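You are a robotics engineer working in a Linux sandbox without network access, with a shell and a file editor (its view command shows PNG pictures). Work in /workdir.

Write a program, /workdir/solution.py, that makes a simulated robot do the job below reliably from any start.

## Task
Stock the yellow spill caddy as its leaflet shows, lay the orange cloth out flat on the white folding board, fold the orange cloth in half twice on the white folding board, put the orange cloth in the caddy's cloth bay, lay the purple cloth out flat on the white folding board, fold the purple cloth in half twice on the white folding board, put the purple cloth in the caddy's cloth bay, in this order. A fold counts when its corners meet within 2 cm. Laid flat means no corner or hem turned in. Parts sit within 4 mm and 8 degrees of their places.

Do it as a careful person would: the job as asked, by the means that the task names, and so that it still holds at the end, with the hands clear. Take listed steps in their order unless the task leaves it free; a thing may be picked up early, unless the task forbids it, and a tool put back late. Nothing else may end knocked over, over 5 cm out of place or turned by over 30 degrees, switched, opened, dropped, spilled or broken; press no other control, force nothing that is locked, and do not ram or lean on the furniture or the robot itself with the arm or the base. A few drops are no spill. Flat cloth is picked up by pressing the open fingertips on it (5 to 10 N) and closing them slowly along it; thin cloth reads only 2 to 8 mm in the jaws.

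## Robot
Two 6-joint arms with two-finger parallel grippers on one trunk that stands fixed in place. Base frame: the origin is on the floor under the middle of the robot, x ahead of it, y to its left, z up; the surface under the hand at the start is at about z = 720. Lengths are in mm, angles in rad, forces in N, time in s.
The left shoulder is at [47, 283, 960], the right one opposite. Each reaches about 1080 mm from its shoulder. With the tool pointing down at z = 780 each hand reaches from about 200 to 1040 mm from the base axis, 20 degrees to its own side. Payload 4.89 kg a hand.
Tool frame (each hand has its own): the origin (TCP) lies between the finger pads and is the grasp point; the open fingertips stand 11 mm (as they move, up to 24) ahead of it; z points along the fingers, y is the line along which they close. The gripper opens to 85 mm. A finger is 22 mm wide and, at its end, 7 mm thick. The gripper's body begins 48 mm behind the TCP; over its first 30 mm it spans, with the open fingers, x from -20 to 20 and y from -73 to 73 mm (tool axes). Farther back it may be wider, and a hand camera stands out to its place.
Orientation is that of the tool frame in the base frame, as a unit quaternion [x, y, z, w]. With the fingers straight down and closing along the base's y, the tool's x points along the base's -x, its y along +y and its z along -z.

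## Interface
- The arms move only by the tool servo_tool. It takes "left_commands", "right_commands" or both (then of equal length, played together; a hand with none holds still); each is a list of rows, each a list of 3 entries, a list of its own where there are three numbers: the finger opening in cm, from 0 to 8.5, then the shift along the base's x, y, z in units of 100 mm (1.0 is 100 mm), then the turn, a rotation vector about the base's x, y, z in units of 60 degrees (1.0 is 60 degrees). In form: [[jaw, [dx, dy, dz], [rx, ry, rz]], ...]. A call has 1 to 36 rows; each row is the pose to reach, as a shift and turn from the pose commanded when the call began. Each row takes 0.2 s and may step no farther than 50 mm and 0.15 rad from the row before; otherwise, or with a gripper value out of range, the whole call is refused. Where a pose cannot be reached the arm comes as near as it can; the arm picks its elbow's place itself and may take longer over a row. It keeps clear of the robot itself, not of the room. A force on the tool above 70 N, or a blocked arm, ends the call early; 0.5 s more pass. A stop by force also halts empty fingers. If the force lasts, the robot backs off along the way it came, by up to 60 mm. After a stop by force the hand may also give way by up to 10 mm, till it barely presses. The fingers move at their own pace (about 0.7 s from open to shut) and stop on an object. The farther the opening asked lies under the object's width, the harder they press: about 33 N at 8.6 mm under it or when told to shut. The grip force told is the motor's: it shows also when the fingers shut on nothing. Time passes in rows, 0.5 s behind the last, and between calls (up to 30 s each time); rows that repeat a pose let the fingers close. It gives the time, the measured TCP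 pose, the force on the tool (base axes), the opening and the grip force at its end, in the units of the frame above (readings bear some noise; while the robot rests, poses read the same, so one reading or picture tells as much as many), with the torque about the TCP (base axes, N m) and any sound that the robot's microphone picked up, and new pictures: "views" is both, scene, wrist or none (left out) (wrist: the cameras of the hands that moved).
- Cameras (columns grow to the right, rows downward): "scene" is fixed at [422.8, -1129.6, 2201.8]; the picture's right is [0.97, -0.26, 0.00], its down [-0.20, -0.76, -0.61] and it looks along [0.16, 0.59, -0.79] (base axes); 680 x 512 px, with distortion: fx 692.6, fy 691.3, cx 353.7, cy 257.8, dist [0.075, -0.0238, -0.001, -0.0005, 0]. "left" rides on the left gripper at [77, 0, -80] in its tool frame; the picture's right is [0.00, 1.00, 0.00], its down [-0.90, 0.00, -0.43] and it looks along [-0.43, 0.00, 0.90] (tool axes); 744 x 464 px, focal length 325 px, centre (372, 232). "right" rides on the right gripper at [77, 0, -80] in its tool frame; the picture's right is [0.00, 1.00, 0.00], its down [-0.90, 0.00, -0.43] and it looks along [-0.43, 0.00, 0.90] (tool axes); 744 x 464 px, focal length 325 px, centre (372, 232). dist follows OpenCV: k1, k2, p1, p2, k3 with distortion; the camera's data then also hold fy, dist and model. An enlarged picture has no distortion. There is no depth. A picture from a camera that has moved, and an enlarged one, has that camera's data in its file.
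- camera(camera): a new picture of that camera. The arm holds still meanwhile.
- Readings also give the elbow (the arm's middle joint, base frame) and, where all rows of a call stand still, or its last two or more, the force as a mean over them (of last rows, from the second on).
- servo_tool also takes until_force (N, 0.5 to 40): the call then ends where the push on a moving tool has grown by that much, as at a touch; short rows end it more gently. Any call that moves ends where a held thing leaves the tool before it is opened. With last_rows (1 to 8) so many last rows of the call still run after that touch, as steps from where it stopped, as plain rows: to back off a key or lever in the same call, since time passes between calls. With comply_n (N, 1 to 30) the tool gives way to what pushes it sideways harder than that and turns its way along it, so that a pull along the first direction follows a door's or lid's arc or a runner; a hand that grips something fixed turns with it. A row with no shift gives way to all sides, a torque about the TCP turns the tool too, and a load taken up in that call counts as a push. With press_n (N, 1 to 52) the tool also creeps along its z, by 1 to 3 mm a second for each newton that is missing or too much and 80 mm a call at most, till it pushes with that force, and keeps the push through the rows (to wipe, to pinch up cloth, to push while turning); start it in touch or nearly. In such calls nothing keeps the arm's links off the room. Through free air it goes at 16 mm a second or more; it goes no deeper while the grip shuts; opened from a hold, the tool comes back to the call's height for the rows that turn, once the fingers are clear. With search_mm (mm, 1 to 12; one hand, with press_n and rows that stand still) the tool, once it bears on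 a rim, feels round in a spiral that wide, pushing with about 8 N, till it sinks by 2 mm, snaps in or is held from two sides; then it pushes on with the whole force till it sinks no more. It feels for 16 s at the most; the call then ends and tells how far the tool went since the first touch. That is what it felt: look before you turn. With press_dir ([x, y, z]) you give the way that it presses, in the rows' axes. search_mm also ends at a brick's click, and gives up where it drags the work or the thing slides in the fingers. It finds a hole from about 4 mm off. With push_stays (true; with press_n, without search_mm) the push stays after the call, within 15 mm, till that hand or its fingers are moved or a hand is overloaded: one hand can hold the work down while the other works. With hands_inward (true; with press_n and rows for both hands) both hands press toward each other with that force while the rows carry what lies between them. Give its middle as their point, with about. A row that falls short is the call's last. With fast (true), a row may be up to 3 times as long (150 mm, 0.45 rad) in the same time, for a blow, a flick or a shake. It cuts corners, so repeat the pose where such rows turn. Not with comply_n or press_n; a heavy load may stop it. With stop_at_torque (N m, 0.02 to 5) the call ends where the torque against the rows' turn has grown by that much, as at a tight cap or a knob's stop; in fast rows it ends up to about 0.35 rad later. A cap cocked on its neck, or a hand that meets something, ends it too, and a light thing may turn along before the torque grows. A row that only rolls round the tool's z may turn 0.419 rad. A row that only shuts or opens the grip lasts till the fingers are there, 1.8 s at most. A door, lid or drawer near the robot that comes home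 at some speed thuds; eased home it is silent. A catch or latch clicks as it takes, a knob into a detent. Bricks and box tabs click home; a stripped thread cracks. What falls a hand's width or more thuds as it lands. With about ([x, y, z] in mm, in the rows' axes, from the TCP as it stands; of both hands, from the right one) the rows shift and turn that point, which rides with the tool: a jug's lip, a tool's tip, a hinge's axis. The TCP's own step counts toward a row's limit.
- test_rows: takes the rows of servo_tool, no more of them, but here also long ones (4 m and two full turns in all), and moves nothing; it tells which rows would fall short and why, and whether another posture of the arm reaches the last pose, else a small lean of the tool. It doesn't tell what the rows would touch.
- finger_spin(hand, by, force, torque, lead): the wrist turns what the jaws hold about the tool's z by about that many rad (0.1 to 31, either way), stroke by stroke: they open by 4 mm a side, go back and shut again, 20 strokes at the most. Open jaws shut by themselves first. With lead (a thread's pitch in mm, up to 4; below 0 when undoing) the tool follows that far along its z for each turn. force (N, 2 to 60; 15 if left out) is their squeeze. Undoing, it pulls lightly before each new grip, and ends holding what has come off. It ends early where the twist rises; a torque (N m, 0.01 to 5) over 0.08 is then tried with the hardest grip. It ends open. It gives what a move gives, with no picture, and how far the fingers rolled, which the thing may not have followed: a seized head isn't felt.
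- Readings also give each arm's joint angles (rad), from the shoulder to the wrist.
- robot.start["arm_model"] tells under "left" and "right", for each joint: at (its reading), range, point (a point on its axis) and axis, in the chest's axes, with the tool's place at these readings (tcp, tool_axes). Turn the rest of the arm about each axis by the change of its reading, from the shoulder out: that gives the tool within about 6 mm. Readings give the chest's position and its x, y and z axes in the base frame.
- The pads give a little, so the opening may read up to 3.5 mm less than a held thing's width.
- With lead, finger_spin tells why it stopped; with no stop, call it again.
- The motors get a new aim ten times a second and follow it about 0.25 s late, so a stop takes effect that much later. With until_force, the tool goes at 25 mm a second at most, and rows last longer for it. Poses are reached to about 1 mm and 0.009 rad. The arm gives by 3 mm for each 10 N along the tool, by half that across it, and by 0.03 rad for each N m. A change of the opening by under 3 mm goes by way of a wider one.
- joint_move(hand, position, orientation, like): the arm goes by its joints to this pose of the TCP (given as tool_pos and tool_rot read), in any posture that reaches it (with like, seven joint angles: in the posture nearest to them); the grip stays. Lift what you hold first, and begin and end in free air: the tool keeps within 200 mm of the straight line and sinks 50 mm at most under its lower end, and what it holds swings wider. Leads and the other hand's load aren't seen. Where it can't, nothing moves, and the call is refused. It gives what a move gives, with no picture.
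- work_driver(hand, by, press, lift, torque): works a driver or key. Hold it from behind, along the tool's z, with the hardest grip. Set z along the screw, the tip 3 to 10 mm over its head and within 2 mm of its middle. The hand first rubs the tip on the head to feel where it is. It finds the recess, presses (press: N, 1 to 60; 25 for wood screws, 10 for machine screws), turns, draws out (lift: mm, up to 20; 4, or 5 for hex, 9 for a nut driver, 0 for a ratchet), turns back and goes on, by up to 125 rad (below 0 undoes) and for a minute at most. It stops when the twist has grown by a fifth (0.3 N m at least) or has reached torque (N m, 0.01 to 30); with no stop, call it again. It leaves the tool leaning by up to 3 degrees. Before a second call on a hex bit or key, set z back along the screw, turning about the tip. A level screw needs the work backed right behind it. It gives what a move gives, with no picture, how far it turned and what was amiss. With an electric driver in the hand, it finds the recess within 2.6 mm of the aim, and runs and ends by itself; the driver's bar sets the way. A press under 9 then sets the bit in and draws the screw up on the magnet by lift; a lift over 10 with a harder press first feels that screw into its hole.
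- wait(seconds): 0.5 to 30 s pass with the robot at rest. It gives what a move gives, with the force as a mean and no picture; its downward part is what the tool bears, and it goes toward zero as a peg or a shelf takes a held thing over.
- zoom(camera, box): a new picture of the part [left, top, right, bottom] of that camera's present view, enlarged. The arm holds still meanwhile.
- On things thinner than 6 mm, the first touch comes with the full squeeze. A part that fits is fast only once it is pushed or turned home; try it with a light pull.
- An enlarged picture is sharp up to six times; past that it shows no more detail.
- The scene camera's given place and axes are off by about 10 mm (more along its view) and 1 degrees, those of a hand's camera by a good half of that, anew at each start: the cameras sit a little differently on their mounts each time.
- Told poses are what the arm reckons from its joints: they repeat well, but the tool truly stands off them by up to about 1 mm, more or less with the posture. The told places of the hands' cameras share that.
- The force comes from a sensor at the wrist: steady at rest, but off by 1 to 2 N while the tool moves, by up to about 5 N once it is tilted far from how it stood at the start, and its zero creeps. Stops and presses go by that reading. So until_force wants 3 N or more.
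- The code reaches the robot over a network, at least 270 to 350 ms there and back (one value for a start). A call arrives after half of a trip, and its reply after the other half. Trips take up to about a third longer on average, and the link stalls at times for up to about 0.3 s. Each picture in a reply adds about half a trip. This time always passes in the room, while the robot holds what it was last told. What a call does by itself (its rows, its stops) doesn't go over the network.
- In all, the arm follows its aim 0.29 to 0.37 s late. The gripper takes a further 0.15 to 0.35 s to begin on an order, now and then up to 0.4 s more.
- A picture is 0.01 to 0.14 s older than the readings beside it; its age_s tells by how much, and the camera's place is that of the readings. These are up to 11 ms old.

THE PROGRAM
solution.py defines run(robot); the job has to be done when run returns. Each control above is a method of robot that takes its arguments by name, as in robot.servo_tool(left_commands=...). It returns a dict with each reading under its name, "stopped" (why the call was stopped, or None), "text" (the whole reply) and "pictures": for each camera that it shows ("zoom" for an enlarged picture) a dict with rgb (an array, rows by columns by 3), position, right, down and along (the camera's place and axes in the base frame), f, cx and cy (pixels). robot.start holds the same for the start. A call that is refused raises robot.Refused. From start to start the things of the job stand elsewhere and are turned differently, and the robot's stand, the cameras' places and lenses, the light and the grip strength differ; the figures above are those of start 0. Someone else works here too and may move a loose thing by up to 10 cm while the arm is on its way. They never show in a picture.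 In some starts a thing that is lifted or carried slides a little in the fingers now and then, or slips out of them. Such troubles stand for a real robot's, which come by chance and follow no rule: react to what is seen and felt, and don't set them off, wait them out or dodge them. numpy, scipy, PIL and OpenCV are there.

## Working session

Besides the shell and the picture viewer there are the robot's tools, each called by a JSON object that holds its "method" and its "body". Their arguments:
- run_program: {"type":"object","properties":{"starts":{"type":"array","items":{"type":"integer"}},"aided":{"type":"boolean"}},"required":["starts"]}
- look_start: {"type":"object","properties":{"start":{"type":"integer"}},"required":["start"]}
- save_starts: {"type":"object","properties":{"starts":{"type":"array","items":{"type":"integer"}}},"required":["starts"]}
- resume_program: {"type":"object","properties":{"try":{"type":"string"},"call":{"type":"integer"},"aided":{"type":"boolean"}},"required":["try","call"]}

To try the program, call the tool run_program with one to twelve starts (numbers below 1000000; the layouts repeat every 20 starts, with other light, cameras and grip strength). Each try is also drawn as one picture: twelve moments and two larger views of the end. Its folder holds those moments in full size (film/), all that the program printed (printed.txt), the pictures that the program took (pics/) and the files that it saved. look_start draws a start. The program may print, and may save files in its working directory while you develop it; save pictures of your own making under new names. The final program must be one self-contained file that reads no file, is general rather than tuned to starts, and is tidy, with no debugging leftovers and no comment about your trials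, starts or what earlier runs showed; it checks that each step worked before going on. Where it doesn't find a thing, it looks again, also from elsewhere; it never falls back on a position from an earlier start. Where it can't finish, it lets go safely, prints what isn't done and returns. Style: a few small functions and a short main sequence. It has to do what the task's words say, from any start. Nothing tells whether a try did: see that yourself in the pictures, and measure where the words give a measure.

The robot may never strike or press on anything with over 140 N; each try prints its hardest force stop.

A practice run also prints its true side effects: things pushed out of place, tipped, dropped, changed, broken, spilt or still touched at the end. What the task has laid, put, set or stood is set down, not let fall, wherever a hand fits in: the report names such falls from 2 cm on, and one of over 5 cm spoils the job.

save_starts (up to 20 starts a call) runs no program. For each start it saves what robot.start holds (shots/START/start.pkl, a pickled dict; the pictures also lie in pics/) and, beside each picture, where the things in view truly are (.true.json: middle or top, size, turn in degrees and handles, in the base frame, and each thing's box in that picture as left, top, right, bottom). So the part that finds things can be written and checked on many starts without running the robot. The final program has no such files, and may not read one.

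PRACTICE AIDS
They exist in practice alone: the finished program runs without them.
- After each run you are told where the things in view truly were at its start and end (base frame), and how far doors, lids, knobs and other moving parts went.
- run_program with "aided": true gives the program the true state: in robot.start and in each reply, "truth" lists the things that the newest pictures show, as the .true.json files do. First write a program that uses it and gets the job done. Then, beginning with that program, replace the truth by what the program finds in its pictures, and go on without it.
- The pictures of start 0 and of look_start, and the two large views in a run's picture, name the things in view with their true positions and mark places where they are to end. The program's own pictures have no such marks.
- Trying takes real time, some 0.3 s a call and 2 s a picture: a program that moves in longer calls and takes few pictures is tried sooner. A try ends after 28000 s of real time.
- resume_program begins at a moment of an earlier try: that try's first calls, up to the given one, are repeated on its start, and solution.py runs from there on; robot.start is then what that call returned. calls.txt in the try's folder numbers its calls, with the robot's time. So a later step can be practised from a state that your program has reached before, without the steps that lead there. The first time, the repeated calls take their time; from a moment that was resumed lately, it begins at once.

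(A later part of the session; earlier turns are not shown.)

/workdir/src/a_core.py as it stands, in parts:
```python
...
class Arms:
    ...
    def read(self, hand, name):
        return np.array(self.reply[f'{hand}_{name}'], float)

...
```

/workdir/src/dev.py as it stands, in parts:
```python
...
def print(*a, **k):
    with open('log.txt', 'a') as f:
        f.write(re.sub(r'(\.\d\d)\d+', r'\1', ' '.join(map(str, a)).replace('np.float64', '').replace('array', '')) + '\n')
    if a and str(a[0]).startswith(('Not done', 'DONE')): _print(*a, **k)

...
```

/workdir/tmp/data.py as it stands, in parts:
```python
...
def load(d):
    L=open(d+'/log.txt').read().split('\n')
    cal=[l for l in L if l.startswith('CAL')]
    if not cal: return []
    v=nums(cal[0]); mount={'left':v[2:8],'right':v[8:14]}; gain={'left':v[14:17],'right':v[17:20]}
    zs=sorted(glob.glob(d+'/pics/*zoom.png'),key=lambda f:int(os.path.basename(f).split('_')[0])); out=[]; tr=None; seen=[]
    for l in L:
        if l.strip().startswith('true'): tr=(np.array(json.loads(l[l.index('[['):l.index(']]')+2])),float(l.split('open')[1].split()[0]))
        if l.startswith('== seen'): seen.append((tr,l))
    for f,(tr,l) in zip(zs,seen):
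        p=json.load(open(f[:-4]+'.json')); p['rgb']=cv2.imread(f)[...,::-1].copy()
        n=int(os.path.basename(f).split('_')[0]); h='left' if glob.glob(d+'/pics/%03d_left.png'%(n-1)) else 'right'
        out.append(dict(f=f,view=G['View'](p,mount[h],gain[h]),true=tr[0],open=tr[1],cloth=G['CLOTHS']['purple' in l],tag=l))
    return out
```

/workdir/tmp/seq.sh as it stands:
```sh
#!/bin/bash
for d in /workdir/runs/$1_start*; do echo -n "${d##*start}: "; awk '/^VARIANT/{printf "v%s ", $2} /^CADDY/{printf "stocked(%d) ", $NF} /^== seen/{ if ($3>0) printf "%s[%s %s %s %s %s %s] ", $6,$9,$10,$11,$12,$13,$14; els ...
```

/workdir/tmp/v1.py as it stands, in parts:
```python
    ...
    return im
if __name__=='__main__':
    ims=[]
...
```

View /workdir/tmp/m.png

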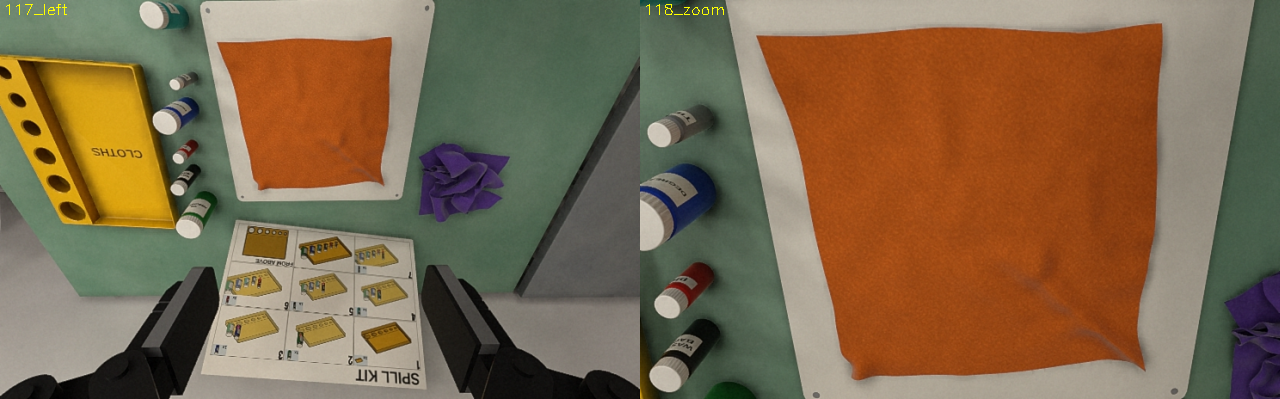

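{"method": "run_program", "body": {"starts": [45,46,47,48,49,50,51,52,53,54,55,56], "aided": true}}

```text
start 45: the program ran to its end; ended at 1044 s after 471 calls; force stops 0; side effects: none; picture: runs/069_start45/film.png
truly, at the start (base frame, mm): spill caddy middle [812.0, -410.0, 735.0], turned -91.0 degrees; granule shaker middle [924.0, -221.0, 772.0], turned -94.0 degrees; degreaser bottle middle [754.0, -234.0, 767.0], turned -101.0 degrees; glove tube middle [640.0, -244.0, 762.0], turned -89.0 degrees; waste bag tube middle [833.0, -256.0, 762.0], turned -100.0 degrees; test strip tube middle [811.0, -185.0, 755.0], turned -77.0 degrees; bag tie tube middle [703.0, -243.0, 757.0], turned -96.0 degrees; orange cloth middle [704.0, 321.0, 736.0], its own corners [[745.0, 402.0, 721.0], [621.0, 398.0, 721.0], [648.0, 230.0, 724.0], [787.0, 245.0, 747.0]], 34% lying open; white folding board top [785.0, 30.0, 723.0], turned -90.0 degrees; caddy's cloth bay top [813.0, -379.0, 724.0], turned -91.0 degrees; purple cloth middle [919.0, 318.0, 733.0], its own corners [[958.0, 425.0, 732.0], [866.0, 414.0, 721.0], [864.0, 229.0, 721.0], [1009.0, 255.0, 721.0]], 34% lying open
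truly, at the end (base frame, mm): spill caddy middle [812.0, -410.0, 735.0], turned -91.0 degrees; granule shaker middle [941.0, -501.0, 776.0], turned -92.0 degrees; degreaser bottle middle [876.0, -500.0, 771.0], turned -90.0 degrees; glove tube middle [814.0, -499.0, 766.0], turned -92.0 degrees; waste bag tube middle [761.0, -498.0, 766.0], turned -90.0 degrees; test strip tube middle [713.0, -497.0, 759.0], turned -91.0 degrees; bag tie tube middle [670.0, -496.0, 761.0], turned -91.0 degrees; orange cloth middle [792.0, 58.0, 726.0], its own corners [[923.0, -95.0, 740.0], [937.0, 161.0, 725.0], [676.0, 210.0, 729.0], [666.0, -48.0, 730.0]], 92% lying open; white folding board top [785.0, 30.0, 723.0], turned -90.0 degrees; caddy's cloth bay top [813.0, -379.0, 724.0], turned -91.0 degrees; purple cloth middle [919.0, 318.0, 733.0], its own corners [[958.0, 425.0, 732.0], [866.0, 414.0, 721.0], [864.0, 229.0, 721.0], [1009.0, 255.0, 721.0]], 34% lying open
Not done: time cap

start 46: the program ran to its end; ended at 1054 s after 445 calls; force stops 0; side effects: none; picture: runs/069_start46/film.png
truly, at the start (base frame, mm): spill caddy middle [855.0, -402.0, 735.0], turned -98.0 degrees; granule shaker middle [958.0, -213.0, 772.0], turned -74.0 degrees; degreaser bottle middle [762.0, -207.0, 767.0], turned -107.0 degrees; glove tube middle [650.0, -187.0, 762.0], turned -90.0 degrees; waste bag tube middle [876.0, -213.0, 762.0], turned -100.0 degrees; test strip tube middle [829.0, -184.0, 755.0], turned -91.0 degrees; bag tie tube middle [695.0, -186.0, 757.0], turned -88.0 degrees; orange cloth middle [704.0, 321.0, 736.0], its own corners [[745.0, 402.0, 721.0], [621.0, 398.0, 721.0], [648.0, 230.0, 724.0], [787.0, 245.0, 747.0]],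 34% lying open; white folding board top [785.0, 30.0, 723.0], turned -90.0 degrees; caddy's cloth bay top [859.0, -371.0, 724.0], turned -98.0 degrees; purple cloth middle [919.0, 318.0, 733.0], its own corners [[958.0, 425.0, 732.0], [866.0, 414.0, 721.0], [864.0, 229.0, 721.0], [1009.0, 255.0, 721.0]], 34% lying open
truly, at the end (base frame, mm): spill caddy middle [855.0, -402.0, 735.0], turned -98.0 degrees; granule shaker middle [972.0, -508.0, 776.0], turned -100.0 degrees; degreaser bottle middle [906.0, -498.0, 771.0], turned -99.0 degrees; glove tube middle [847.0, -490.0, 766.0], turned -104.0 degrees; waste bag tube middle [793.0, -482.0, 766.0], turned -98.0 degrees; test strip tube middle [745.0, -476.0, 759.0], turned -97.0 degrees; bag tie tube middle [702.0, -469.0, 761.0], turned -99.0 degrees; orange cloth middle [787.0, 36.0, 727.0], its own corners [[636.0, 81.0, 729.0], [847.0, 174.0, 730.0], [941.0, -55.0, 724.0], [684.0, -91.0, 733.0]], 75% lying open; white folding board top [785.0, 30.0, 723.0], turned -90.0 degrees; caddy's cloth bay top [859.0, -371.0, 724.0], turned -98.0 degrees; purple cloth middle [919.0, 318.0, 733.0], its own corners [[958.0, 425.0, 732.0], [866.0, 414.0, 721.0], [864.0, 229.0, 721.0], [1009.0, 255.0, 721.0]], 34% lying open
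Not done: time cap

start 47: the program ran to its end; ended at 1037 s after 451 calls; force stops 0; side effects: none; picture: runs/069_start47/film.png
truly, at the start (base frame, mm): spill caddy middle [845.0, -418.0, 735.0], turned -113.0 degrees; granule shaker middle [984.0, -198.0, 772.0], turned -77.0 degrees; degreaser bottle middle [756.0, -195.0, 767.0], turned -85.0 degrees; glove tube middle [652.0, -196.0, 762.0], turned -92.0 degrees; waste bag tube middle [876.0, -207.0, 762.0], turned -92.0 degrees; test strip tube middle [829.0, -188.0, 755.0], turned -73.0 degrees; bag tie tube middle [704.0, -217.0, 757.0], turned -93.0 degrees; orange cloth middle [704.0, 321.0, 736.0], its own corners [[745.0, 402.0, 721.0], [621.0, 398.0, 721.0], [648.0, 230.0, 724.0], [787.0, 245.0, 747.0]], 34% lying open; white folding board top [785.0, 30.0, 723.0], turned -90.0 degrees; caddy's cloth bay top [857.0, -390.0, 724.0], turned -113.0 degrees; purple cloth middle [919.0, 318.0, 733.0], its own corners [[958.0, 425.0, 732.0], [866.0, 414.0, 721.0], [864.0, 229.0, 721.0], [1009.0, 255.0, 721.0]], 34% lying open
truly, at the end (base frame, mm): spill caddy middle [845.0, -418.0, 735.0], turned -113.0 degrees; granule shaker middle [931.0, -551.0, 776.0], turned -111.0 degrees; degreaser bottle middle [870.0, -525.0, 771.0], turned -112.0 degrees; glove tube middle [815.0, -502.0, 766.0], turned -113.0 degrees; waste bag tube middle [765.0, -480.0, 766.0], turned -114.0 degrees; test strip tube middle [721.0, -460.0, 759.0], turned -114.0 degrees; bag tie tube middle [682.0, -444.0, 761.0], turned -115.0 degrees; orange cloth middle [774.0, 49.0, 727.0], its own corners [[841.0, -92.0, 727.0], [823.0, -95.0, 725.0], [846.0, 178.0, 729.0], [843.0, 180.0,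 735.0]], 52% lying open; white folding board top [785.0, 30.0, 723.0], turned -90.0 degrees; caddy's cloth bay top [857.0, -390.0, 724.0], turned -113.0 degrees; purple cloth middle [919.0, 318.0, 733.0], its own corners [[958.0, 425.0, 732.0], [866.0, 414.0, 721.0], [864.0, 229.0, 721.0], [1009.0, 255.0, 721.0]], 34% lying open
Not done: time cap

start 48: the program ran to its end; ended at 1045 s after 461 calls; force stops 0; side effects: none; picture: runs/069_start48/film.png
truly, at the start (base frame, mm): spill caddy middle [853.0, -386.0, 735.0], turned -93.0 degrees; granule shaker middle [954.0, -205.0, 772.0], turned -81.0 degrees; degreaser bottle middle [766.0, -205.0, 767.0], turned -100.0 degrees; glove tube middle [623.0, -229.0, 762.0], turned -89.0 degrees; waste bag tube middle [878.0, -184.0, 762.0], turned -85.0 degrees; test strip tube middle [815.0, -217.0, 755.0], turned -87.0 degrees; bag tie tube middle [675.0, -219.0, 757.0], turned -90.0 degrees; orange cloth middle [704.0, 321.0, 736.0], its own corners [[745.0, 402.0, 721.0], [621.0, 398.0, 721.0], [648.0, 230.0, 724.0], [787.0, 245.0, 747.0]], 34% lying open; white folding board top [785.0, 30.0, 723.0], turned -90.0 degrees; caddy's cloth bay top [854.0, -355.0, 724.0], turned -93.0 degrees; purple cloth middle [919.0, 318.0, 733.0], its own corners [[958.0, 425.0, 732.0], [866.0, 414.0, 721.0], [864.0, 229.0, 721.0], [1009.0, 255.0, 721.0]], 34% lying open
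truly, at the end (base frame, mm): spill caddy middle [853.0, -386.0, 735.0], turned -93.0 degrees; granule shaker middle [980.0, -480.0, 776.0], turned -95.0 degrees; degreaser bottle middle [913.0, -476.0, 771.0], turned -93.0 degrees; glove tube middle [851.0, -473.0, 766.0], turned -95.0 degrees; waste bag tube middle [797.0, -470.0, 766.0], turned -94.0 degrees; test strip tube middle [750.0, -468.0, 759.0], turned -95.0 degrees; bag tie tube middle [707.0, -465.0, 761.0], turned -95.0 degrees; orange cloth middle [791.0, 36.0, 727.0], its own corners [[658.0, 186.0, 730.0], [654.0, -92.0, 724.0], [921.0, -97.0, 741.0], [934.0, 154.0, 724.0]], 92% lying open; white folding board top [785.0, 30.0, 723.0], turned -90.0 degrees; caddy's cloth bay top [854.0, -355.0, 724.0], turned -93.0 degrees; purple cloth middle [919.0, 318.0, 733.0], its own corners [[958.0, 425.0, 731.0], [866.0, 414.0, 721.0], [864.0, 229.0, 721.0], [1009.0, 255.0, 721.0]], 34% lying open
Not done: time cap

start 49: the program ran to its end; ended at 1071 s after 466 calls; force stops 0; side effects: none; picture: runs/069_start49/film.png
truly, at the start (base frame, mm): spill caddy middle [809.0, -415.0, 735.0], turned -98.0 degrees; granule shaker middle [948.0, -226.0, 772.0], turned -99.0 degrees; degreaser bottle middle [760.0, -209.0, 767.0], turned -101.0 degrees; glove tube middle [648.0, -213.0, 762.0], turned -81.0 degrees; waste bag tube middle [872.0, -222.0, 762.0], turned -100.0 degrees; test strip tube middle [828.0, -187.0, 755.0], turned -86.0 degrees; bag tie tube middle [698.0, -224.0, 757.0], turned -79.0 degrees; orange cloth middle [704.0, 322.0, 736.0], its own corners [[745.0, 402.0, 721.0], [621.0, 399.0, 721.0], [648.0, 231.0, 724.0], [787.0, 245.0, 747.0]],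 34% lying open; white folding board top [785.0, 30.0, 723.0], turned -90.0 degrees; caddy's cloth bay top [814.0, -384.0, 724.0], turned -98.0 degrees; purple cloth middle [918.0, 319.0, 733.0], its own corners [[958.0, 426.0, 732.0], [865.0, 414.0, 721.0], [864.0, 229.0, 721.0], [1009.0, 256.0, 721.0]], 34% lying open
truly, at the end (base frame, mm): spill caddy middle [809.0, -415.0, 735.0], turned -98.0 degrees; granule shaker middle [926.0, -522.0, 776.0], turned -100.0 degrees; degreaser bottle middle [859.0, -511.0, 771.0], turned -99.0 degrees; glove tube middle [800.0, -503.0, 766.0], turned -100.0 degrees; waste bag tube middle [747.0, -493.0, 766.0], turned -98.0 degrees; test strip tube middle [700.0, -488.0, 759.0], turned -98.0 degrees; bag tie tube middle [658.0, -482.0, 761.0], turned -99.0 degrees; orange cloth middle [885.0, -398.0, 731.0], its own corners [[951.0, -468.0, 725.0], [947.0, -476.0, 725.0], [927.0, -486.0, 730.0], [945.0, -412.0, 725.0]], 27% lying open; white folding board top [785.0, 30.0, 723.0], turned -90.0 degrees; caddy's cloth bay top [814.0, -384.0, 724.0], turned -98.0 degrees; purple cloth middle [918.0, 319.0, 733.0], its own corners [[958.0, 426.0, 732.0], [865.0, 414.0, 721.0], [864.0, 229.0, 721.0], [1009.0, 256.0, 721.0]], 34% lying open
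Not done: time cap

start 50: the program ran to its end; ended at 1043 s after 454 calls; force stops 0; side effects: none; picture: runs/069_start50/film.png
truly, at the start (base frame, mm): spill caddy middle [861.0, -396.0, 735.0], turned -87.0 degrees; granule shaker middle [977.0, -211.0, 772.0], turned -96.0 degrees; degreaser bottle middle [745.0, -197.0, 767.0], turned -67.0 degrees; glove tube middle [629.0, -261.0, 762.0], turned -107.0 degrees; waste bag tube middle [864.0, -202.0, 762.0], turned -95.0 degrees; test strip tube middle [803.0, -193.0, 755.0], turned -88.0 degrees; bag tie tube middle [691.0, -214.0, 757.0], turned -85.0 degrees; orange cloth middle [704.0, 321.0, 736.0], its own corners [[745.0, 402.0, 721.0], [621.0, 398.0, 721.0], [648.0, 230.0, 724.0], [787.0, 245.0, 747.0]], 34% lying open; white folding board top [785.0, 30.0, 723.0], turned -90.0 degrees; caddy's cloth bay top [860.0, -365.0, 724.0], turned -87.0 degrees; purple cloth middle [919.0, 318.0, 733.0], its own corners [[958.0, 425.0, 732.0], [866.0, 414.0, 721.0], [864.0, 229.0, 721.0], [1009.0, 255.0, 721.0]], 34% lying open
truly, at the end (base frame, mm): spill caddy middle [861.0, -396.0, 735.0], turned -87.0 degrees; granule shaker middle [997.0, -476.0, 776.0], turned -87.0 degrees; degreaser bottle middle [930.0, -480.0, 771.0], turned -88.0 degrees; glove tube middle [870.0, -483.0, 766.0], turned -87.0 degrees; waste bag tube middle [816.0, -487.0, 766.0], turned -87.0 degrees; test strip tube middle [769.0, -490.0, 759.0], turned -87.0 degrees; bag tie tube middle [726.0, -492.0, 761.0], turned -87.0 degrees; orange cloth middle [931.0, -359.0, 729.0], its own corners [[1006.0, -420.0, 725.0], [1007.0, -419.0, 729.0], [1000.0, -422.0, 728.0], [1001.0, -410.0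, 725.0]], 27% lying open; white folding board top [785.0, 30.0, 723.0], turned -90.0 degrees; caddy's cloth bay top [860.0, -365.0, 724.0], turned -87.0 degrees; purple cloth middle [919.0, 318.0, 733.0], its own corners [[958.0, 425.0, 732.0], [866.0, 414.0, 721.0], [864.0, 229.0, 721.0], [1009.0, 255.0, 721.0]], 34% lying open
Not done: time cap

start 51: the program ran to its end; ended at 1095 s after 495 calls; force stops 0; side effects: none; picture: runs/069_start51/film.png
truly, at the start (base frame, mm): spill caddy middle [808.0, -377.0, 735.0], turned -94.0 degrees; granule shaker middle [938.0, -198.0, 772.0], turned -96.0 degrees; degreaser bottle middle [764.0, -209.0, 767.0], turned -94.0 degrees; glove tube middle [631.0, -205.0, 762.0], turned -85.0 degrees; waste bag tube middle [873.0, -182.0, 762.0], turned -87.0 degrees; test strip tube middle [824.0, -199.0, 755.0], turned -82.0 degrees; bag tie tube middle [713.0, -188.0, 757.0], turned -107.0 degrees; orange cloth middle [704.0, 321.0, 736.0], its own corners [[745.0, 402.0, 721.0], [621.0, 398.0, 721.0], [648.0, 230.0, 724.0], [787.0, 245.0, 747.0]], 34% lying open; white folding board top [785.0, 30.0, 723.0], turned -90.0 degrees; caddy's cloth bay top [810.0, -346.0, 724.0], turned -94.0 degrees; purple cloth middle [919.0, 318.0, 733.0], its own corners [[958.0, 425.0, 732.0], [866.0, 414.0, 721.0], [864.0, 229.0, 721.0], [1009.0, 255.0, 721.0]], 34% lying open
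truly, at the end (base frame, mm): spill caddy middle [808.0, -377.0, 735.0], turned -94.0 degrees; granule shaker middle [934.0, -472.0, 776.0], turned -95.0 degrees; degreaser bottle middle [867.0, -468.0, 771.0], turned -93.0 degrees; glove tube middle [806.0, -464.0, 766.0], turned -95.0 degrees; waste bag tube middle [753.0, -461.0, 766.0], turned -94.0 degrees; test strip tube middle [704.0, -458.0, 759.0], turned -93.0 degrees; bag tie tube middle [661.0, -456.0, 761.0], turned -93.0 degrees; orange cloth middle [786.0, -4.0, 730.0], its own corners [[857.0, -68.0, 724.0], [855.0, -62.0, 731.0], [861.0, -65.0, 734.0], [849.0, -64.0, 737.0]], 27% lying open; white folding board top [785.0, 30.0, 723.0], turned -90.0 degrees; caddy's cloth bay top [810.0, -346.0, 724.0], turned -94.0 degrees; purple cloth middle [919.0, 318.0, 733.0], its own corners [[958.0, 425.0, 732.0], [866.0, 414.0, 721.0], [864.0, 229.0, 721.0], [1009.0, 255.0, 721.0]], 34% lying open
Not done: time cap

start 52: the program ran to its end; ended at 1025 s after 457 calls; force stops 0; side effects: sk orange on the floor; picture: runs/069_start52/film.png
truly, at the start (base frame, mm): spill caddy middle [830.0, -419.0, 735.0], turned -97.0 degrees; granule shaker middle [927.0, -228.0, 772.0], turned -107.0 degrees; degreaser bottle middle [766.0, -196.0, 767.0], turned -77.0 degrees; glove tube middle [634.0, -189.0, 762.0], turned -87.0 degrees; waste bag tube middle [859.0, -180.0, 762.0], turned -92.0 degrees; test strip tube middle [770.0, -251.0, 755.0], turned -87.0 degrees; bag tie tube middle [664.0, -239.0, 757.0], turned -99.0 degrees; orange cloth middle [704.0, 321.0, 736.0], its own corners [[745.0, 402.0, 721.0], [621.0, 398.0, 721.0], [648.0, 230.0, 724.0], [787.0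, 245.0, 747.0]], 34% lying open; white folding board top [785.0, 30.0, 723.0], turned -90.0 degrees; caddy's cloth bay top [834.0, -388.0, 724.0], turned -97.0 degrees; purple cloth middle [919.0, 318.0, 733.0], its own corners [[958.0, 425.0, 732.0], [866.0, 414.0, 721.0], [864.0, 229.0, 721.0], [1009.0, 255.0, 721.0]], 34% lying open
truly, at the end (base frame, mm): spill caddy middle [830.0, -419.0, 735.0], turned -97.0 degrees; granule shaker middle [950.0, -521.0, 776.0], turned -99.0 degrees; degreaser bottle middle [883.0, -513.0, 771.0], turned -99.0 degrees; glove tube middle [824.0, -506.0, 766.0], turned -99.0 degrees; waste bag tube middle [770.0, -500.0, 766.0], turned -98.0 degrees; test strip tube middle [722.0, -493.0, 759.0], turned -98.0 degrees; bag tie tube middle [681.0, -489.0, 761.0], turned -99.0 degrees; orange cloth middle [508.0, -17.0, 13.0], its own corners [[416.0, 50.0, 19.0], [480.0, 11.0, 12.0], [591.0, -69.0, 2.0], [589.0, -101.0, 8.0]], 29% lying open; white folding board top [785.0, 30.0, 723.0], turned -90.0 degrees; caddy's cloth bay top [834.0, -388.0, 724.0], turned -97.0 degrees; purple cloth middle [919.0, 318.0, 733.0], its own corners [[958.0, 425.0, 732.0], [866.0, 414.0, 721.0], [864.0, 229.0, 721.0], [1009.0, 255.0, 721.0]], 34% lying open
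Not done: time cap

start 53: the program ran to its end; ended at 1022 s after 454 calls; force stops 0; side effects: none; picture: runs/069_start53/film.png
truly, at the start (base frame, mm): spill caddy middle [792.0, -415.0, 735.0], turned -92.0 degrees; granule shaker middle [985.0, -201.0, 772.0], turned -112.0 degrees; degreaser bottle middle [751.0, -218.0, 767.0], turned -102.0 degrees; glove tube middle [663.0, -254.0, 762.0], turned -84.0 degrees; waste bag tube middle [867.0, -249.0, 762.0], turned -86.0 degrees; test strip tube middle [878.0, -188.0, 755.0], turned -101.0 degrees; bag tie tube middle [644.0, -201.0, 757.0], turned -65.0 degrees; orange cloth middle [704.0, 321.0, 736.0], its own corners [[745.0, 402.0, 721.0], [621.0, 398.0, 721.0], [648.0, 230.0, 724.0], [787.0, 245.0, 747.0]], 34% lying open; white folding board top [785.0, 30.0, 723.0], turned -90.0 degrees; caddy's cloth bay top [793.0, -384.0, 724.0], turned -92.0 degrees; purple cloth middle [919.0, 318.0, 733.0], its own corners [[958.0, 425.0, 732.0], [866.0, 414.0, 721.0], [864.0, 229.0, 721.0], [1009.0, 255.0, 721.0]], 34% lying open
truly, at the end (base frame, mm): spill caddy middle [792.0, -415.0, 735.0], turned -92.0 degrees; granule shaker middle [921.0, -506.0, 776.0], turned -92.0 degrees; degreaser bottle middle [853.0, -504.0, 771.0], turned -91.0 degrees; glove tube middle [792.0, -503.0, 766.0], turned -91.0 degrees; waste bag tube middle [738.0, -501.0, 766.0], turned -92.0 degrees; test strip tube middle [691.0, -500.0, 759.0], turned -90.0 degrees; bag tie tube middle [648.0, -498.0, 761.0], turned -94.0 degrees; orange cloth middle [866.0, -390.0, 729.0], its own corners [[941.0, -459.0, 730.0], [931.0, -458.0, 736.0], [923.0, -459.0, 729.0], [924.0, -458.0,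 731.0]], 27% lying open; white folding board top [785.0, 30.0, 723.0], turned -90.0 degrees; caddy's cloth bay top [793.0, -384.0, 724.0], turned -92.0 degrees; purple cloth middle [726.0, -378.0, 732.0], its own corners [[670.0, -447.0, 725.0], [649.0, -427.0, 734.0], [652.0, -445.0, 726.0], [655.0, -441.0, 725.0]], 28% lying open
DONE orange cloth 632.1
Not done: time cap

start 54: the program ran to its end; ended at 1069 s after 472 calls; force stops 0; side effects: none; picture: runs/069_start54/film.png
truly, at the start (base frame, mm): spill caddy middle [785.0, -417.0, 735.0], turned -97.0 degrees; granule shaker middle [946.0, -227.0, 772.0], turned -105.0 degrees; degreaser bottle middle [768.0, -189.0, 767.0], turned -91.0 degrees; glove tube middle [638.0, -205.0, 762.0], turned -84.0 degrees; waste bag tube middle [878.0, -239.0, 762.0], turned -107.0 degrees; test strip tube middle [819.0, -196.0, 755.0], turned -111.0 degrees; bag tie tube middle [697.0, -197.0, 757.0], turned -84.0 degrees; orange cloth middle [704.0, 322.0, 736.0], its own corners [[745.0, 402.0, 721.0], [621.0, 399.0, 721.0], [648.0, 231.0, 724.0], [787.0, 245.0, 747.0]], 34% lying open; white folding board top [785.0, 30.0, 723.0], turned -90.0 degrees; caddy's cloth bay top [789.0, -386.0, 724.0], turned -97.0 degrees; purple cloth middle [918.0, 319.0, 733.0], its own corners [[958.0, 426.0, 732.0], [865.0, 414.0, 721.0], [864.0, 229.0, 721.0], [1009.0, 256.0, 721.0]], 34% lying open; lab towel middle [150.0, -918.0, 903.0], its own corners [[-17.0, -804.0, 901.0], [-15.0, -809.0, 903.0], [-8.0, -808.0, 904.0], [-4.0, -808.0, 906.0]], 27% lying open
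truly, at the end (base frame, mm): spill caddy middle [785.0, -417.0, 735.0], turned -97.0 degrees; granule shaker middle [904.0, -520.0, 776.0], turned -98.0 degrees; degreaser bottle middle [838.0, -511.0, 771.0], turned -98.0 degrees; glove tube middle [779.0, -504.0, 766.0], turned -99.0 degrees; waste bag tube middle [725.0, -498.0, 766.0], turned -98.0 degrees; test strip tube middle [677.0, -492.0, 759.0], turned -97.0 degrees; bag tie tube middle [634.0, -487.0, 761.0], turned -99.0 degrees; orange cloth middle [851.0, -391.0, 731.0], its own corners [[895.0, -456.0, 725.0], [898.0, -463.0, 729.0], [926.0, -466.0, 726.0], [905.0, -461.0, 737.0]], 28% lying open; white folding board top [785.0, 30.0, 723.0], turned -90.0 degrees; caddy's cloth bay top [789.0, -386.0, 724.0], turned -97.0 degrees; purple cloth middle [721.0, -373.0, 733.0], its own corners [[646.0, -432.0, 725.0], [629.0, -415.0, 730.0], [672.0, -433.0, 725.0], [649.0, -418.0, 732.0]], 26% lying open
DONE orange cloth 593.0
Not done: time cap

start 55: the program ran to its end; ended at 1052 s after 452 calls; force stops 0; side effects: none; picture: runs/069_start55/film.png
truly, at the start (base frame, mm): spill caddy middle [848.0, -409.0, 735.0], turned -75.0 degrees; granule shaker middle [945.0, -192.0, 772.0], turned -87.0 degrees; degreaser bottle middle [764.0, -193.0, 767.0], turned -91.0 degrees; glove tube middle [631.0, -203.0, 762.0], turned -119.0 degrees; waste bag tube middle [885.0, -189.0, 762.0], turned -93.0 degrees; test strip tube middle [844.0, -180.0, 755.0], turned -84.0 degrees; bag tie tube middle [714.0, -187.0, 757.0], turned -87.0 degrees; orange cloth middle [704.0, 321.0, 736.0], its own corners [[745.0, 402.0, 721.0], [621.0, 398.0, 721.0], [648.0, 230.0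, 724.0], [787.0, 245.0, 747.0]], 34% lying open; white folding board top [785.0, 30.0, 723.0], turned -90.0 degrees; caddy's cloth bay top [840.0, -379.0, 724.0], turned -75.0 degrees; purple cloth middle [919.0, 318.0, 733.0], its own corners [[958.0, 425.0, 732.0], [866.0, 414.0, 721.0], [864.0, 229.0, 721.0], [1009.0, 255.0, 721.0]], 34% lying open
truly, at the end (base frame, mm): spill caddy middle [848.0, -409.0, 735.0], turned -75.0 degrees; granule shaker middle [996.0, -460.0, 776.0], turned -77.0 degrees; degreaser bottle middle [931.0, -477.0, 771.0], turned -76.0 degrees; glove tube middle [874.0, -492.0, 766.0], turned -75.0 degrees; waste bag tube middle [822.0, -506.0, 766.0], turned -76.0 degrees; test strip tube middle [776.0, -519.0, 759.0], turned -76.0 degrees; bag tie tube middle [733.0, -530.0, 761.0], turned -76.0 degrees; orange cloth middle [792.0, 15.0, 726.0], its own corners [[662.0, -140.0, 727.0], [923.0, -112.0, 726.0], [918.0, 159.0, 734.0], [655.0, 134.0, 735.0]], 96% lying open; white folding board top [785.0, 30.0, 723.0], turned -90.0 degrees; caddy's cloth bay top [840.0, -379.0, 724.0], turned -75.0 degrees; purple cloth middle [919.0, 318.0, 733.0], its own corners [[958.0, 425.0, 732.0], [866.0, 414.0, 721.0], [864.0, 229.0, 721.0], [1009.0, 255.0, 721.0]], 34% lying open
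Not done: time cap

start 56: the program ran to its end; ended at 1048 s after 452 calls; force stops 0; side effects: none; picture: runs/069_start56/film.png
truly, at the start (base frame, mm): spill caddy middle [772.0, -411.0, 735.0], turned -93.0 degrees; granule shaker middle [929.0, -229.0, 772.0], turned -83.0 degrees; degreaser bottle middle [762.0, -233.0, 767.0], turned -105.0 degrees; glove tube middle [617.0, -235.0, 762.0], turned -92.0 degrees; waste bag tube middle [869.0, -204.0, 762.0], turned -75.0 degrees; test strip tube middle [816.0, -181.0, 755.0], turned -82.0 degrees; bag tie tube middle [672.0, -227.0, 757.0], turned -104.0 degrees; orange cloth middle [704.0, 321.0, 736.0], its own corners [[745.0, 402.0, 721.0], [621.0, 398.0, 721.0], [648.0, 230.0, 724.0], [787.0, 245.0, 747.0]], 34% lying open; white folding board top [785.0, 30.0, 723.0], turned -90.0 degrees; caddy's cloth bay top [774.0, -380.0, 724.0], turned -93.0 degrees; purple cloth middle [919.0, 318.0, 733.0], its own corners [[958.0, 425.0, 732.0], [866.0, 414.0, 721.0], [864.0, 229.0, 721.0], [1009.0, 255.0, 721.0]], 34% lying open
truly, at the end (base frame, mm): spill caddy middle [773.0, -411.0, 735.0], turned -93.0 degrees; granule shaker middle [899.0, -505.0, 776.0], turned -95.0 degrees; degreaser bottle middle [832.0, -502.0, 771.0], turned -94.0 degrees; glove tube middle [771.0, -498.0, 766.0], turned -93.0 degrees; waste bag tube middle [717.0, -496.0, 766.0], turned -95.0 degrees; test strip tube middle [669.0, -493.0, 759.0], turned -94.0 degrees; bag tie tube middle [626.0, -491.0, 761.0], turned -94.0 degrees; orange cloth middle [811.0, 44.0, 727.0], its own corners [[687.0, 141.0, 724.0], [658.0, -62.0, 726.0], [933.0, -104.0, 731.0], [892.0, 158.0, 724.0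]], 83% lying open; white folding board top [785.0, 30.0, 723.0], turned -90.0 degrees; caddy's cloth bay top [774.0, -380.0, 724.0], turned -93.0 degrees; purple cloth middle [919.0, 318.0, 733.0], its own corners [[958.0, 425.0, 732.0], [866.0, 414.0, 721.0], [864.0, 229.0, 721.0], [1009.0, 255.0, 721.0]], 34% lying open
Not done: time cap
```

```bash
cd /workdir; tmp/seq.sh 069; grep -H "TROUBLE\|Not done" runs/069_*/log.txt | cut -c10-150
```

```text
45: v1 stocked(246) 0.34 T0 0.39 fe 0.55 T-61 0.59 S 0.96 ! 0.94[266 267 275 277 371 396] S 0.93 T180 0.87 S 0.95 S 0.88 T178 0.89 S 0.97 S 0.95 T83 0.82 T-54 0.73 D 0.36 T149 0.4 S 0.73 S 0.68 T86 0.73 S 0.91 S 
46: v1 stocked(247) 0.34 T0 0.38 fe 0.55 S 0.88 T-88 0.82 S 1.0 FOLD 0.54[6 20 272 272 273 274] FOLD 0.29[8 16 18 20 21 21] D 0.26 fe 0.26 fe 0.27 D 0.27 fe 0.27 fe 0.26 D 0.5 S 0.85 T174 0.7 fe 0.74 S 
47: v1 stocked(249) 0.34 T0 0.36 fe 0.5 T-48 0.52 S 1.0 FOLD 0.54[4 19 271 274 274 277] FOLD 0.29[11 11 18 21 21 22] D 0.23 fe ! 0.23 fe ! 0.23 D 0.34 T-179 0.34 fe 0.33 S 0.59 T156 0.6 S 0.97 S 0.97 S 0.96 S 0.97 FOLD 
48: v0 stocked(251) 0.34 fe 0.55 T159 0.61 fe 0.75 S 0.71 T109 0.75 S 0.94 S 0.91 T180 0.8 D 0.33 T-29 0.34 ! 0.34 ! 0.35 D 0.43 D 0.34 S 0.57 T-140 0.57 S 0.95 S 0.92 T-180 0.8 S 
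49: v1 stocked(253) 0.34 T0 0.36 fe 0.57 T-158 0.59 ! 0.58 ! 0.58 D 0.42 S 0.84 T-90 0.7 S 0.89 S 0.86 T-95 0.86 S 0.94 S 0.95 S 0.95 S 0.96 FOLD 0.52[5 19 273 274 275 276] FOLD 0.28[9 12 13 14 16 17] BAY 
50: v1 stocked(250) 0.34 T0 0.35 fe 0.44 T-56 0.44 T110 0.49 T-92 0.47 S 0.99 FOLD 0.55[6 23 269 272 272 276] FOLD 0.29[7 9 11 23 24 24] D 0.26 fe 0.26 fe 0.26 D 0.37 S 0.7 T105 0.69 S 0.96 FOLD 0.51[3 14 271 271 272 272] FOLD 0.28[4 5 8 14 17 18] BAY 
51: v0 stocked(244) 0.34 fe 0.59 T-97 0.62 fe 0.75 S 0.96 T-85 0.78 T59 0.82 T142 0.82 S 0.95 S 0.96 S 0.94 T179 0.79 D 0.53 D 0.39 S 0.7 T-152 0.71 S 0.94 S 0.95 S 0.98 FOLD 0.51[7 15 271 272 275 276] FOLD 
52: v1 stocked(256) 0.34 T0 0.39 fe 0.46 T-61 0.45 S 0.97 S 0.91 T-179 0.68 T47 0.78 S 0.96 FOLD 0.51[4 22 273 274 274 275] FOLD 0.29[5 27 28 29 35 38] BAY 0.3[4 26 36 39 43 47] D 0.42 fe 0.41 fe ! ! ! ! ! ! 
53: v0 stocked(253) 0.34 fe 0.61 S 0.98 T-180 0.91 S 1.0 FOLD 0.52[6 11 276 276 277 277] FOLD 0.27[2 4 6 19 19 19] BAY 0.27[2 9 11 12 17 18] DONE(632) 0.34 fe 0.38 fe 0.38 fe 0.41 T44 0.59 S 0.98 FOLD 0.54[8 14 272 273 274 275] FOLD 0.28[10 11 15 15 16 17] BAY 
54: v0 ! ! stocked(303) 0.34 fe 0.66 S 0.99 FOLD 0.53[8 10 273 275 276 278] FOLD 0.28[3 11 11 12 13 14] BAY 0.29[9 11 16 24 28 33] DONE(593) 0.34 fe 0.38 fe ! 0.38 fe 0.34 D 0.47 fe 0.58 T-57 0.59 S 1.0 FOLD 0.51[2 7 270 271 277 278] FOLD 0.28[6 8 12 12 16 17] BAY 
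55: v0 ! stocked(309) 0.34 fe 0.63 T162 0.69 S 0.78 S 0.7 D 0.4 T142 0.41 S 0.9 T-179 0.75 S 0.99 S 0.97 S 0.96 S 0.89 S 0.89 S 0.91 S 0.93 S 
56: v1 stocked(260) 0.34 T0 0.35 fe 0.49 S 0.69 T-168 0.53 fe 0.68 S 0.92 T-83 0.82 T56 0.86 S ! 0.41 D 0.34 T133 0.38 S 0.79 T-175 0.68 S 0.9 S 0.88 S 0.88 S 0.84 T-101 0.87 ! 0.85 S 
start45/log.txt:TROUBLE orange cloth the orange cloth has lost its shape 407.9
start45/log.txt:Not done: time cap
start46/log.txt:Not done: time cap
start47/log.txt:TROUBLE orange cloth the orange cloth is not where it should be 565.8
start47/log.txt:TROUBLE orange cloth the orange cloth is not where it should be 582.9
start47/log.txt:Not done: time cap
start48/log.txt:TROUBLE orange cloth the cloth is not in the fingers 639.5
start48/log.txt:TROUBLE orange cloth the cloth is not in the fingers 672.6
start48/log.txt:Not done: time cap
start49/log.txt:TROUBLE orange cloth the cloth is not in the fingers 352.7
start49/log.txt:TROUBLE orange cloth the cloth is not in the fingers 384.6
start49/log.txt:Not done: time cap
start50/log.txt:Not done: time cap
start51/log.txt:Not done: time cap
start52/log.txt:TROUBLE orange cloth the orange cloth was not found 888.3
start52/log.txt:TROUBLE orange cloth the orange cloth was not found 914.0
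start52/log.txt:TROUBLE orange cloth the orange cloth was not found 939.8
start52/log.txt:TROUBLE orange cloth the orange cloth was not found 965.5
start52/log.txt:TROUBLE orange cloth the orange cloth was not found 991.5
start52/log.txt:TROUBLE orange cloth the orange cloth was not found 1017.3
start52/log.txt:Not done: time cap
start53/log.txt:Not done: time cap
start54/log.txt:TROUBLE granule shaker a move was stopped (stopped in row 9 (right hand): the held thing left the tool; the commanded pose is
start54/log.txt:TROUBLE granule shaker a move was stopped (stopped in row 11 (right hand): the held thing left the tool; the commanded pose i
start54/log.txt:TROUBLE purple cloth a move was stopped (stopped in row 3 (left hand): the held thing left the tool; the commanded pose is no
start54/log.txt:Not done: time cap
start55/log.txt:TROUBLE granule shaker a move was stopped (stopped in row 11 (right hand): the held thing left the tool; the commanded pose i
start55/log.txt:Not done: time cap
start56/log.txt:TROUBLE orange cloth the cloth is not in the fingers 551.8
start56/log.txt:TROUBLE orange cloth the cloth is not in the fingers 987.4
start56/log.txt:Not done: time cap
```

```bash
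cd /workdir && cat > tmp/pick.py <<'E'
"""pick.py RUN 'condition on prev move m, open o, tag' cols width max : montage of zooms with the log's verdicts"""
import sys,glob,os,cv2,numpy as np,re
def entries(d):
    zs=sorted(glob.glob(d+'/pics/*zoom.png'),key=lambda f:int(os.path.basename(f).split('_')[0])); out=[]; m='-'
    L=open(d+'/log.txt').read().split('\n'); k=0; tr=None
    for i,l in enumerate(L):
        s=l.strip()
        if s.startswith('true'): tr=np.array(eval(s[5:s.index(']]')+2]))
        for key in ('SPREAD','TURN','FETCH','DRAG','FOLDED','CARRY','CENTRE','TROUBLE','SMOOTH'):
            if s.startswith(key): m=key
        if s.startswith('== ') and k<len(zs):
            out.append(dict(f=zs[k],m=m,o=float(s.split('open')[1].split()[0]),tag=s.split()[1],purple='purple' in s,true=tr,s=d.split('start')[1],line=i,L=L)); k+=1; m='-'
    return out
if __name__=='__main__':
    run,cond,cols,w,mx=sys.argv[1],sys.argv[2],int(sys.argv[3]),int(sys.argv[4]),int(sys.argv[5]); ims=[]
    for d in sorted(glob.glob(f'/workdir/runs/{run}_start*')):
        for e in entries(d):
            if eval(cond,{},e):
                im=cv2.resize(cv2.imread(e['f']),(w,w*464//744),interpolation=cv2.INTER_AREA)
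                if e['purple']: im=cv2.LUT(im,(255*(np.arange(256)/255)**0.6).astype(np.uint8))
                cv2.putText(im,'%s:%s %s %.2f'%(e['s'],os.path.basename(e['f'])[:-9],e['m'][:2],e['o']),(2,12),0,0.45,(0,255,255),1); ims.append(im)
    print(len(ims)); ims=ims[:mx]; ims+=[ims[0]*0]*(-len(ims)%cols)
    cv2.imwrite('/workdir/tmp/m.png',np.vstack([np.hstack(ims[i:i+cols]) for i in range(0,len(ims),cols)]))
E
python3 tmp/pick.py 069 "m=='SPREAD' and 0.85<o<0.975" 6 330 42
```

```text
43
```

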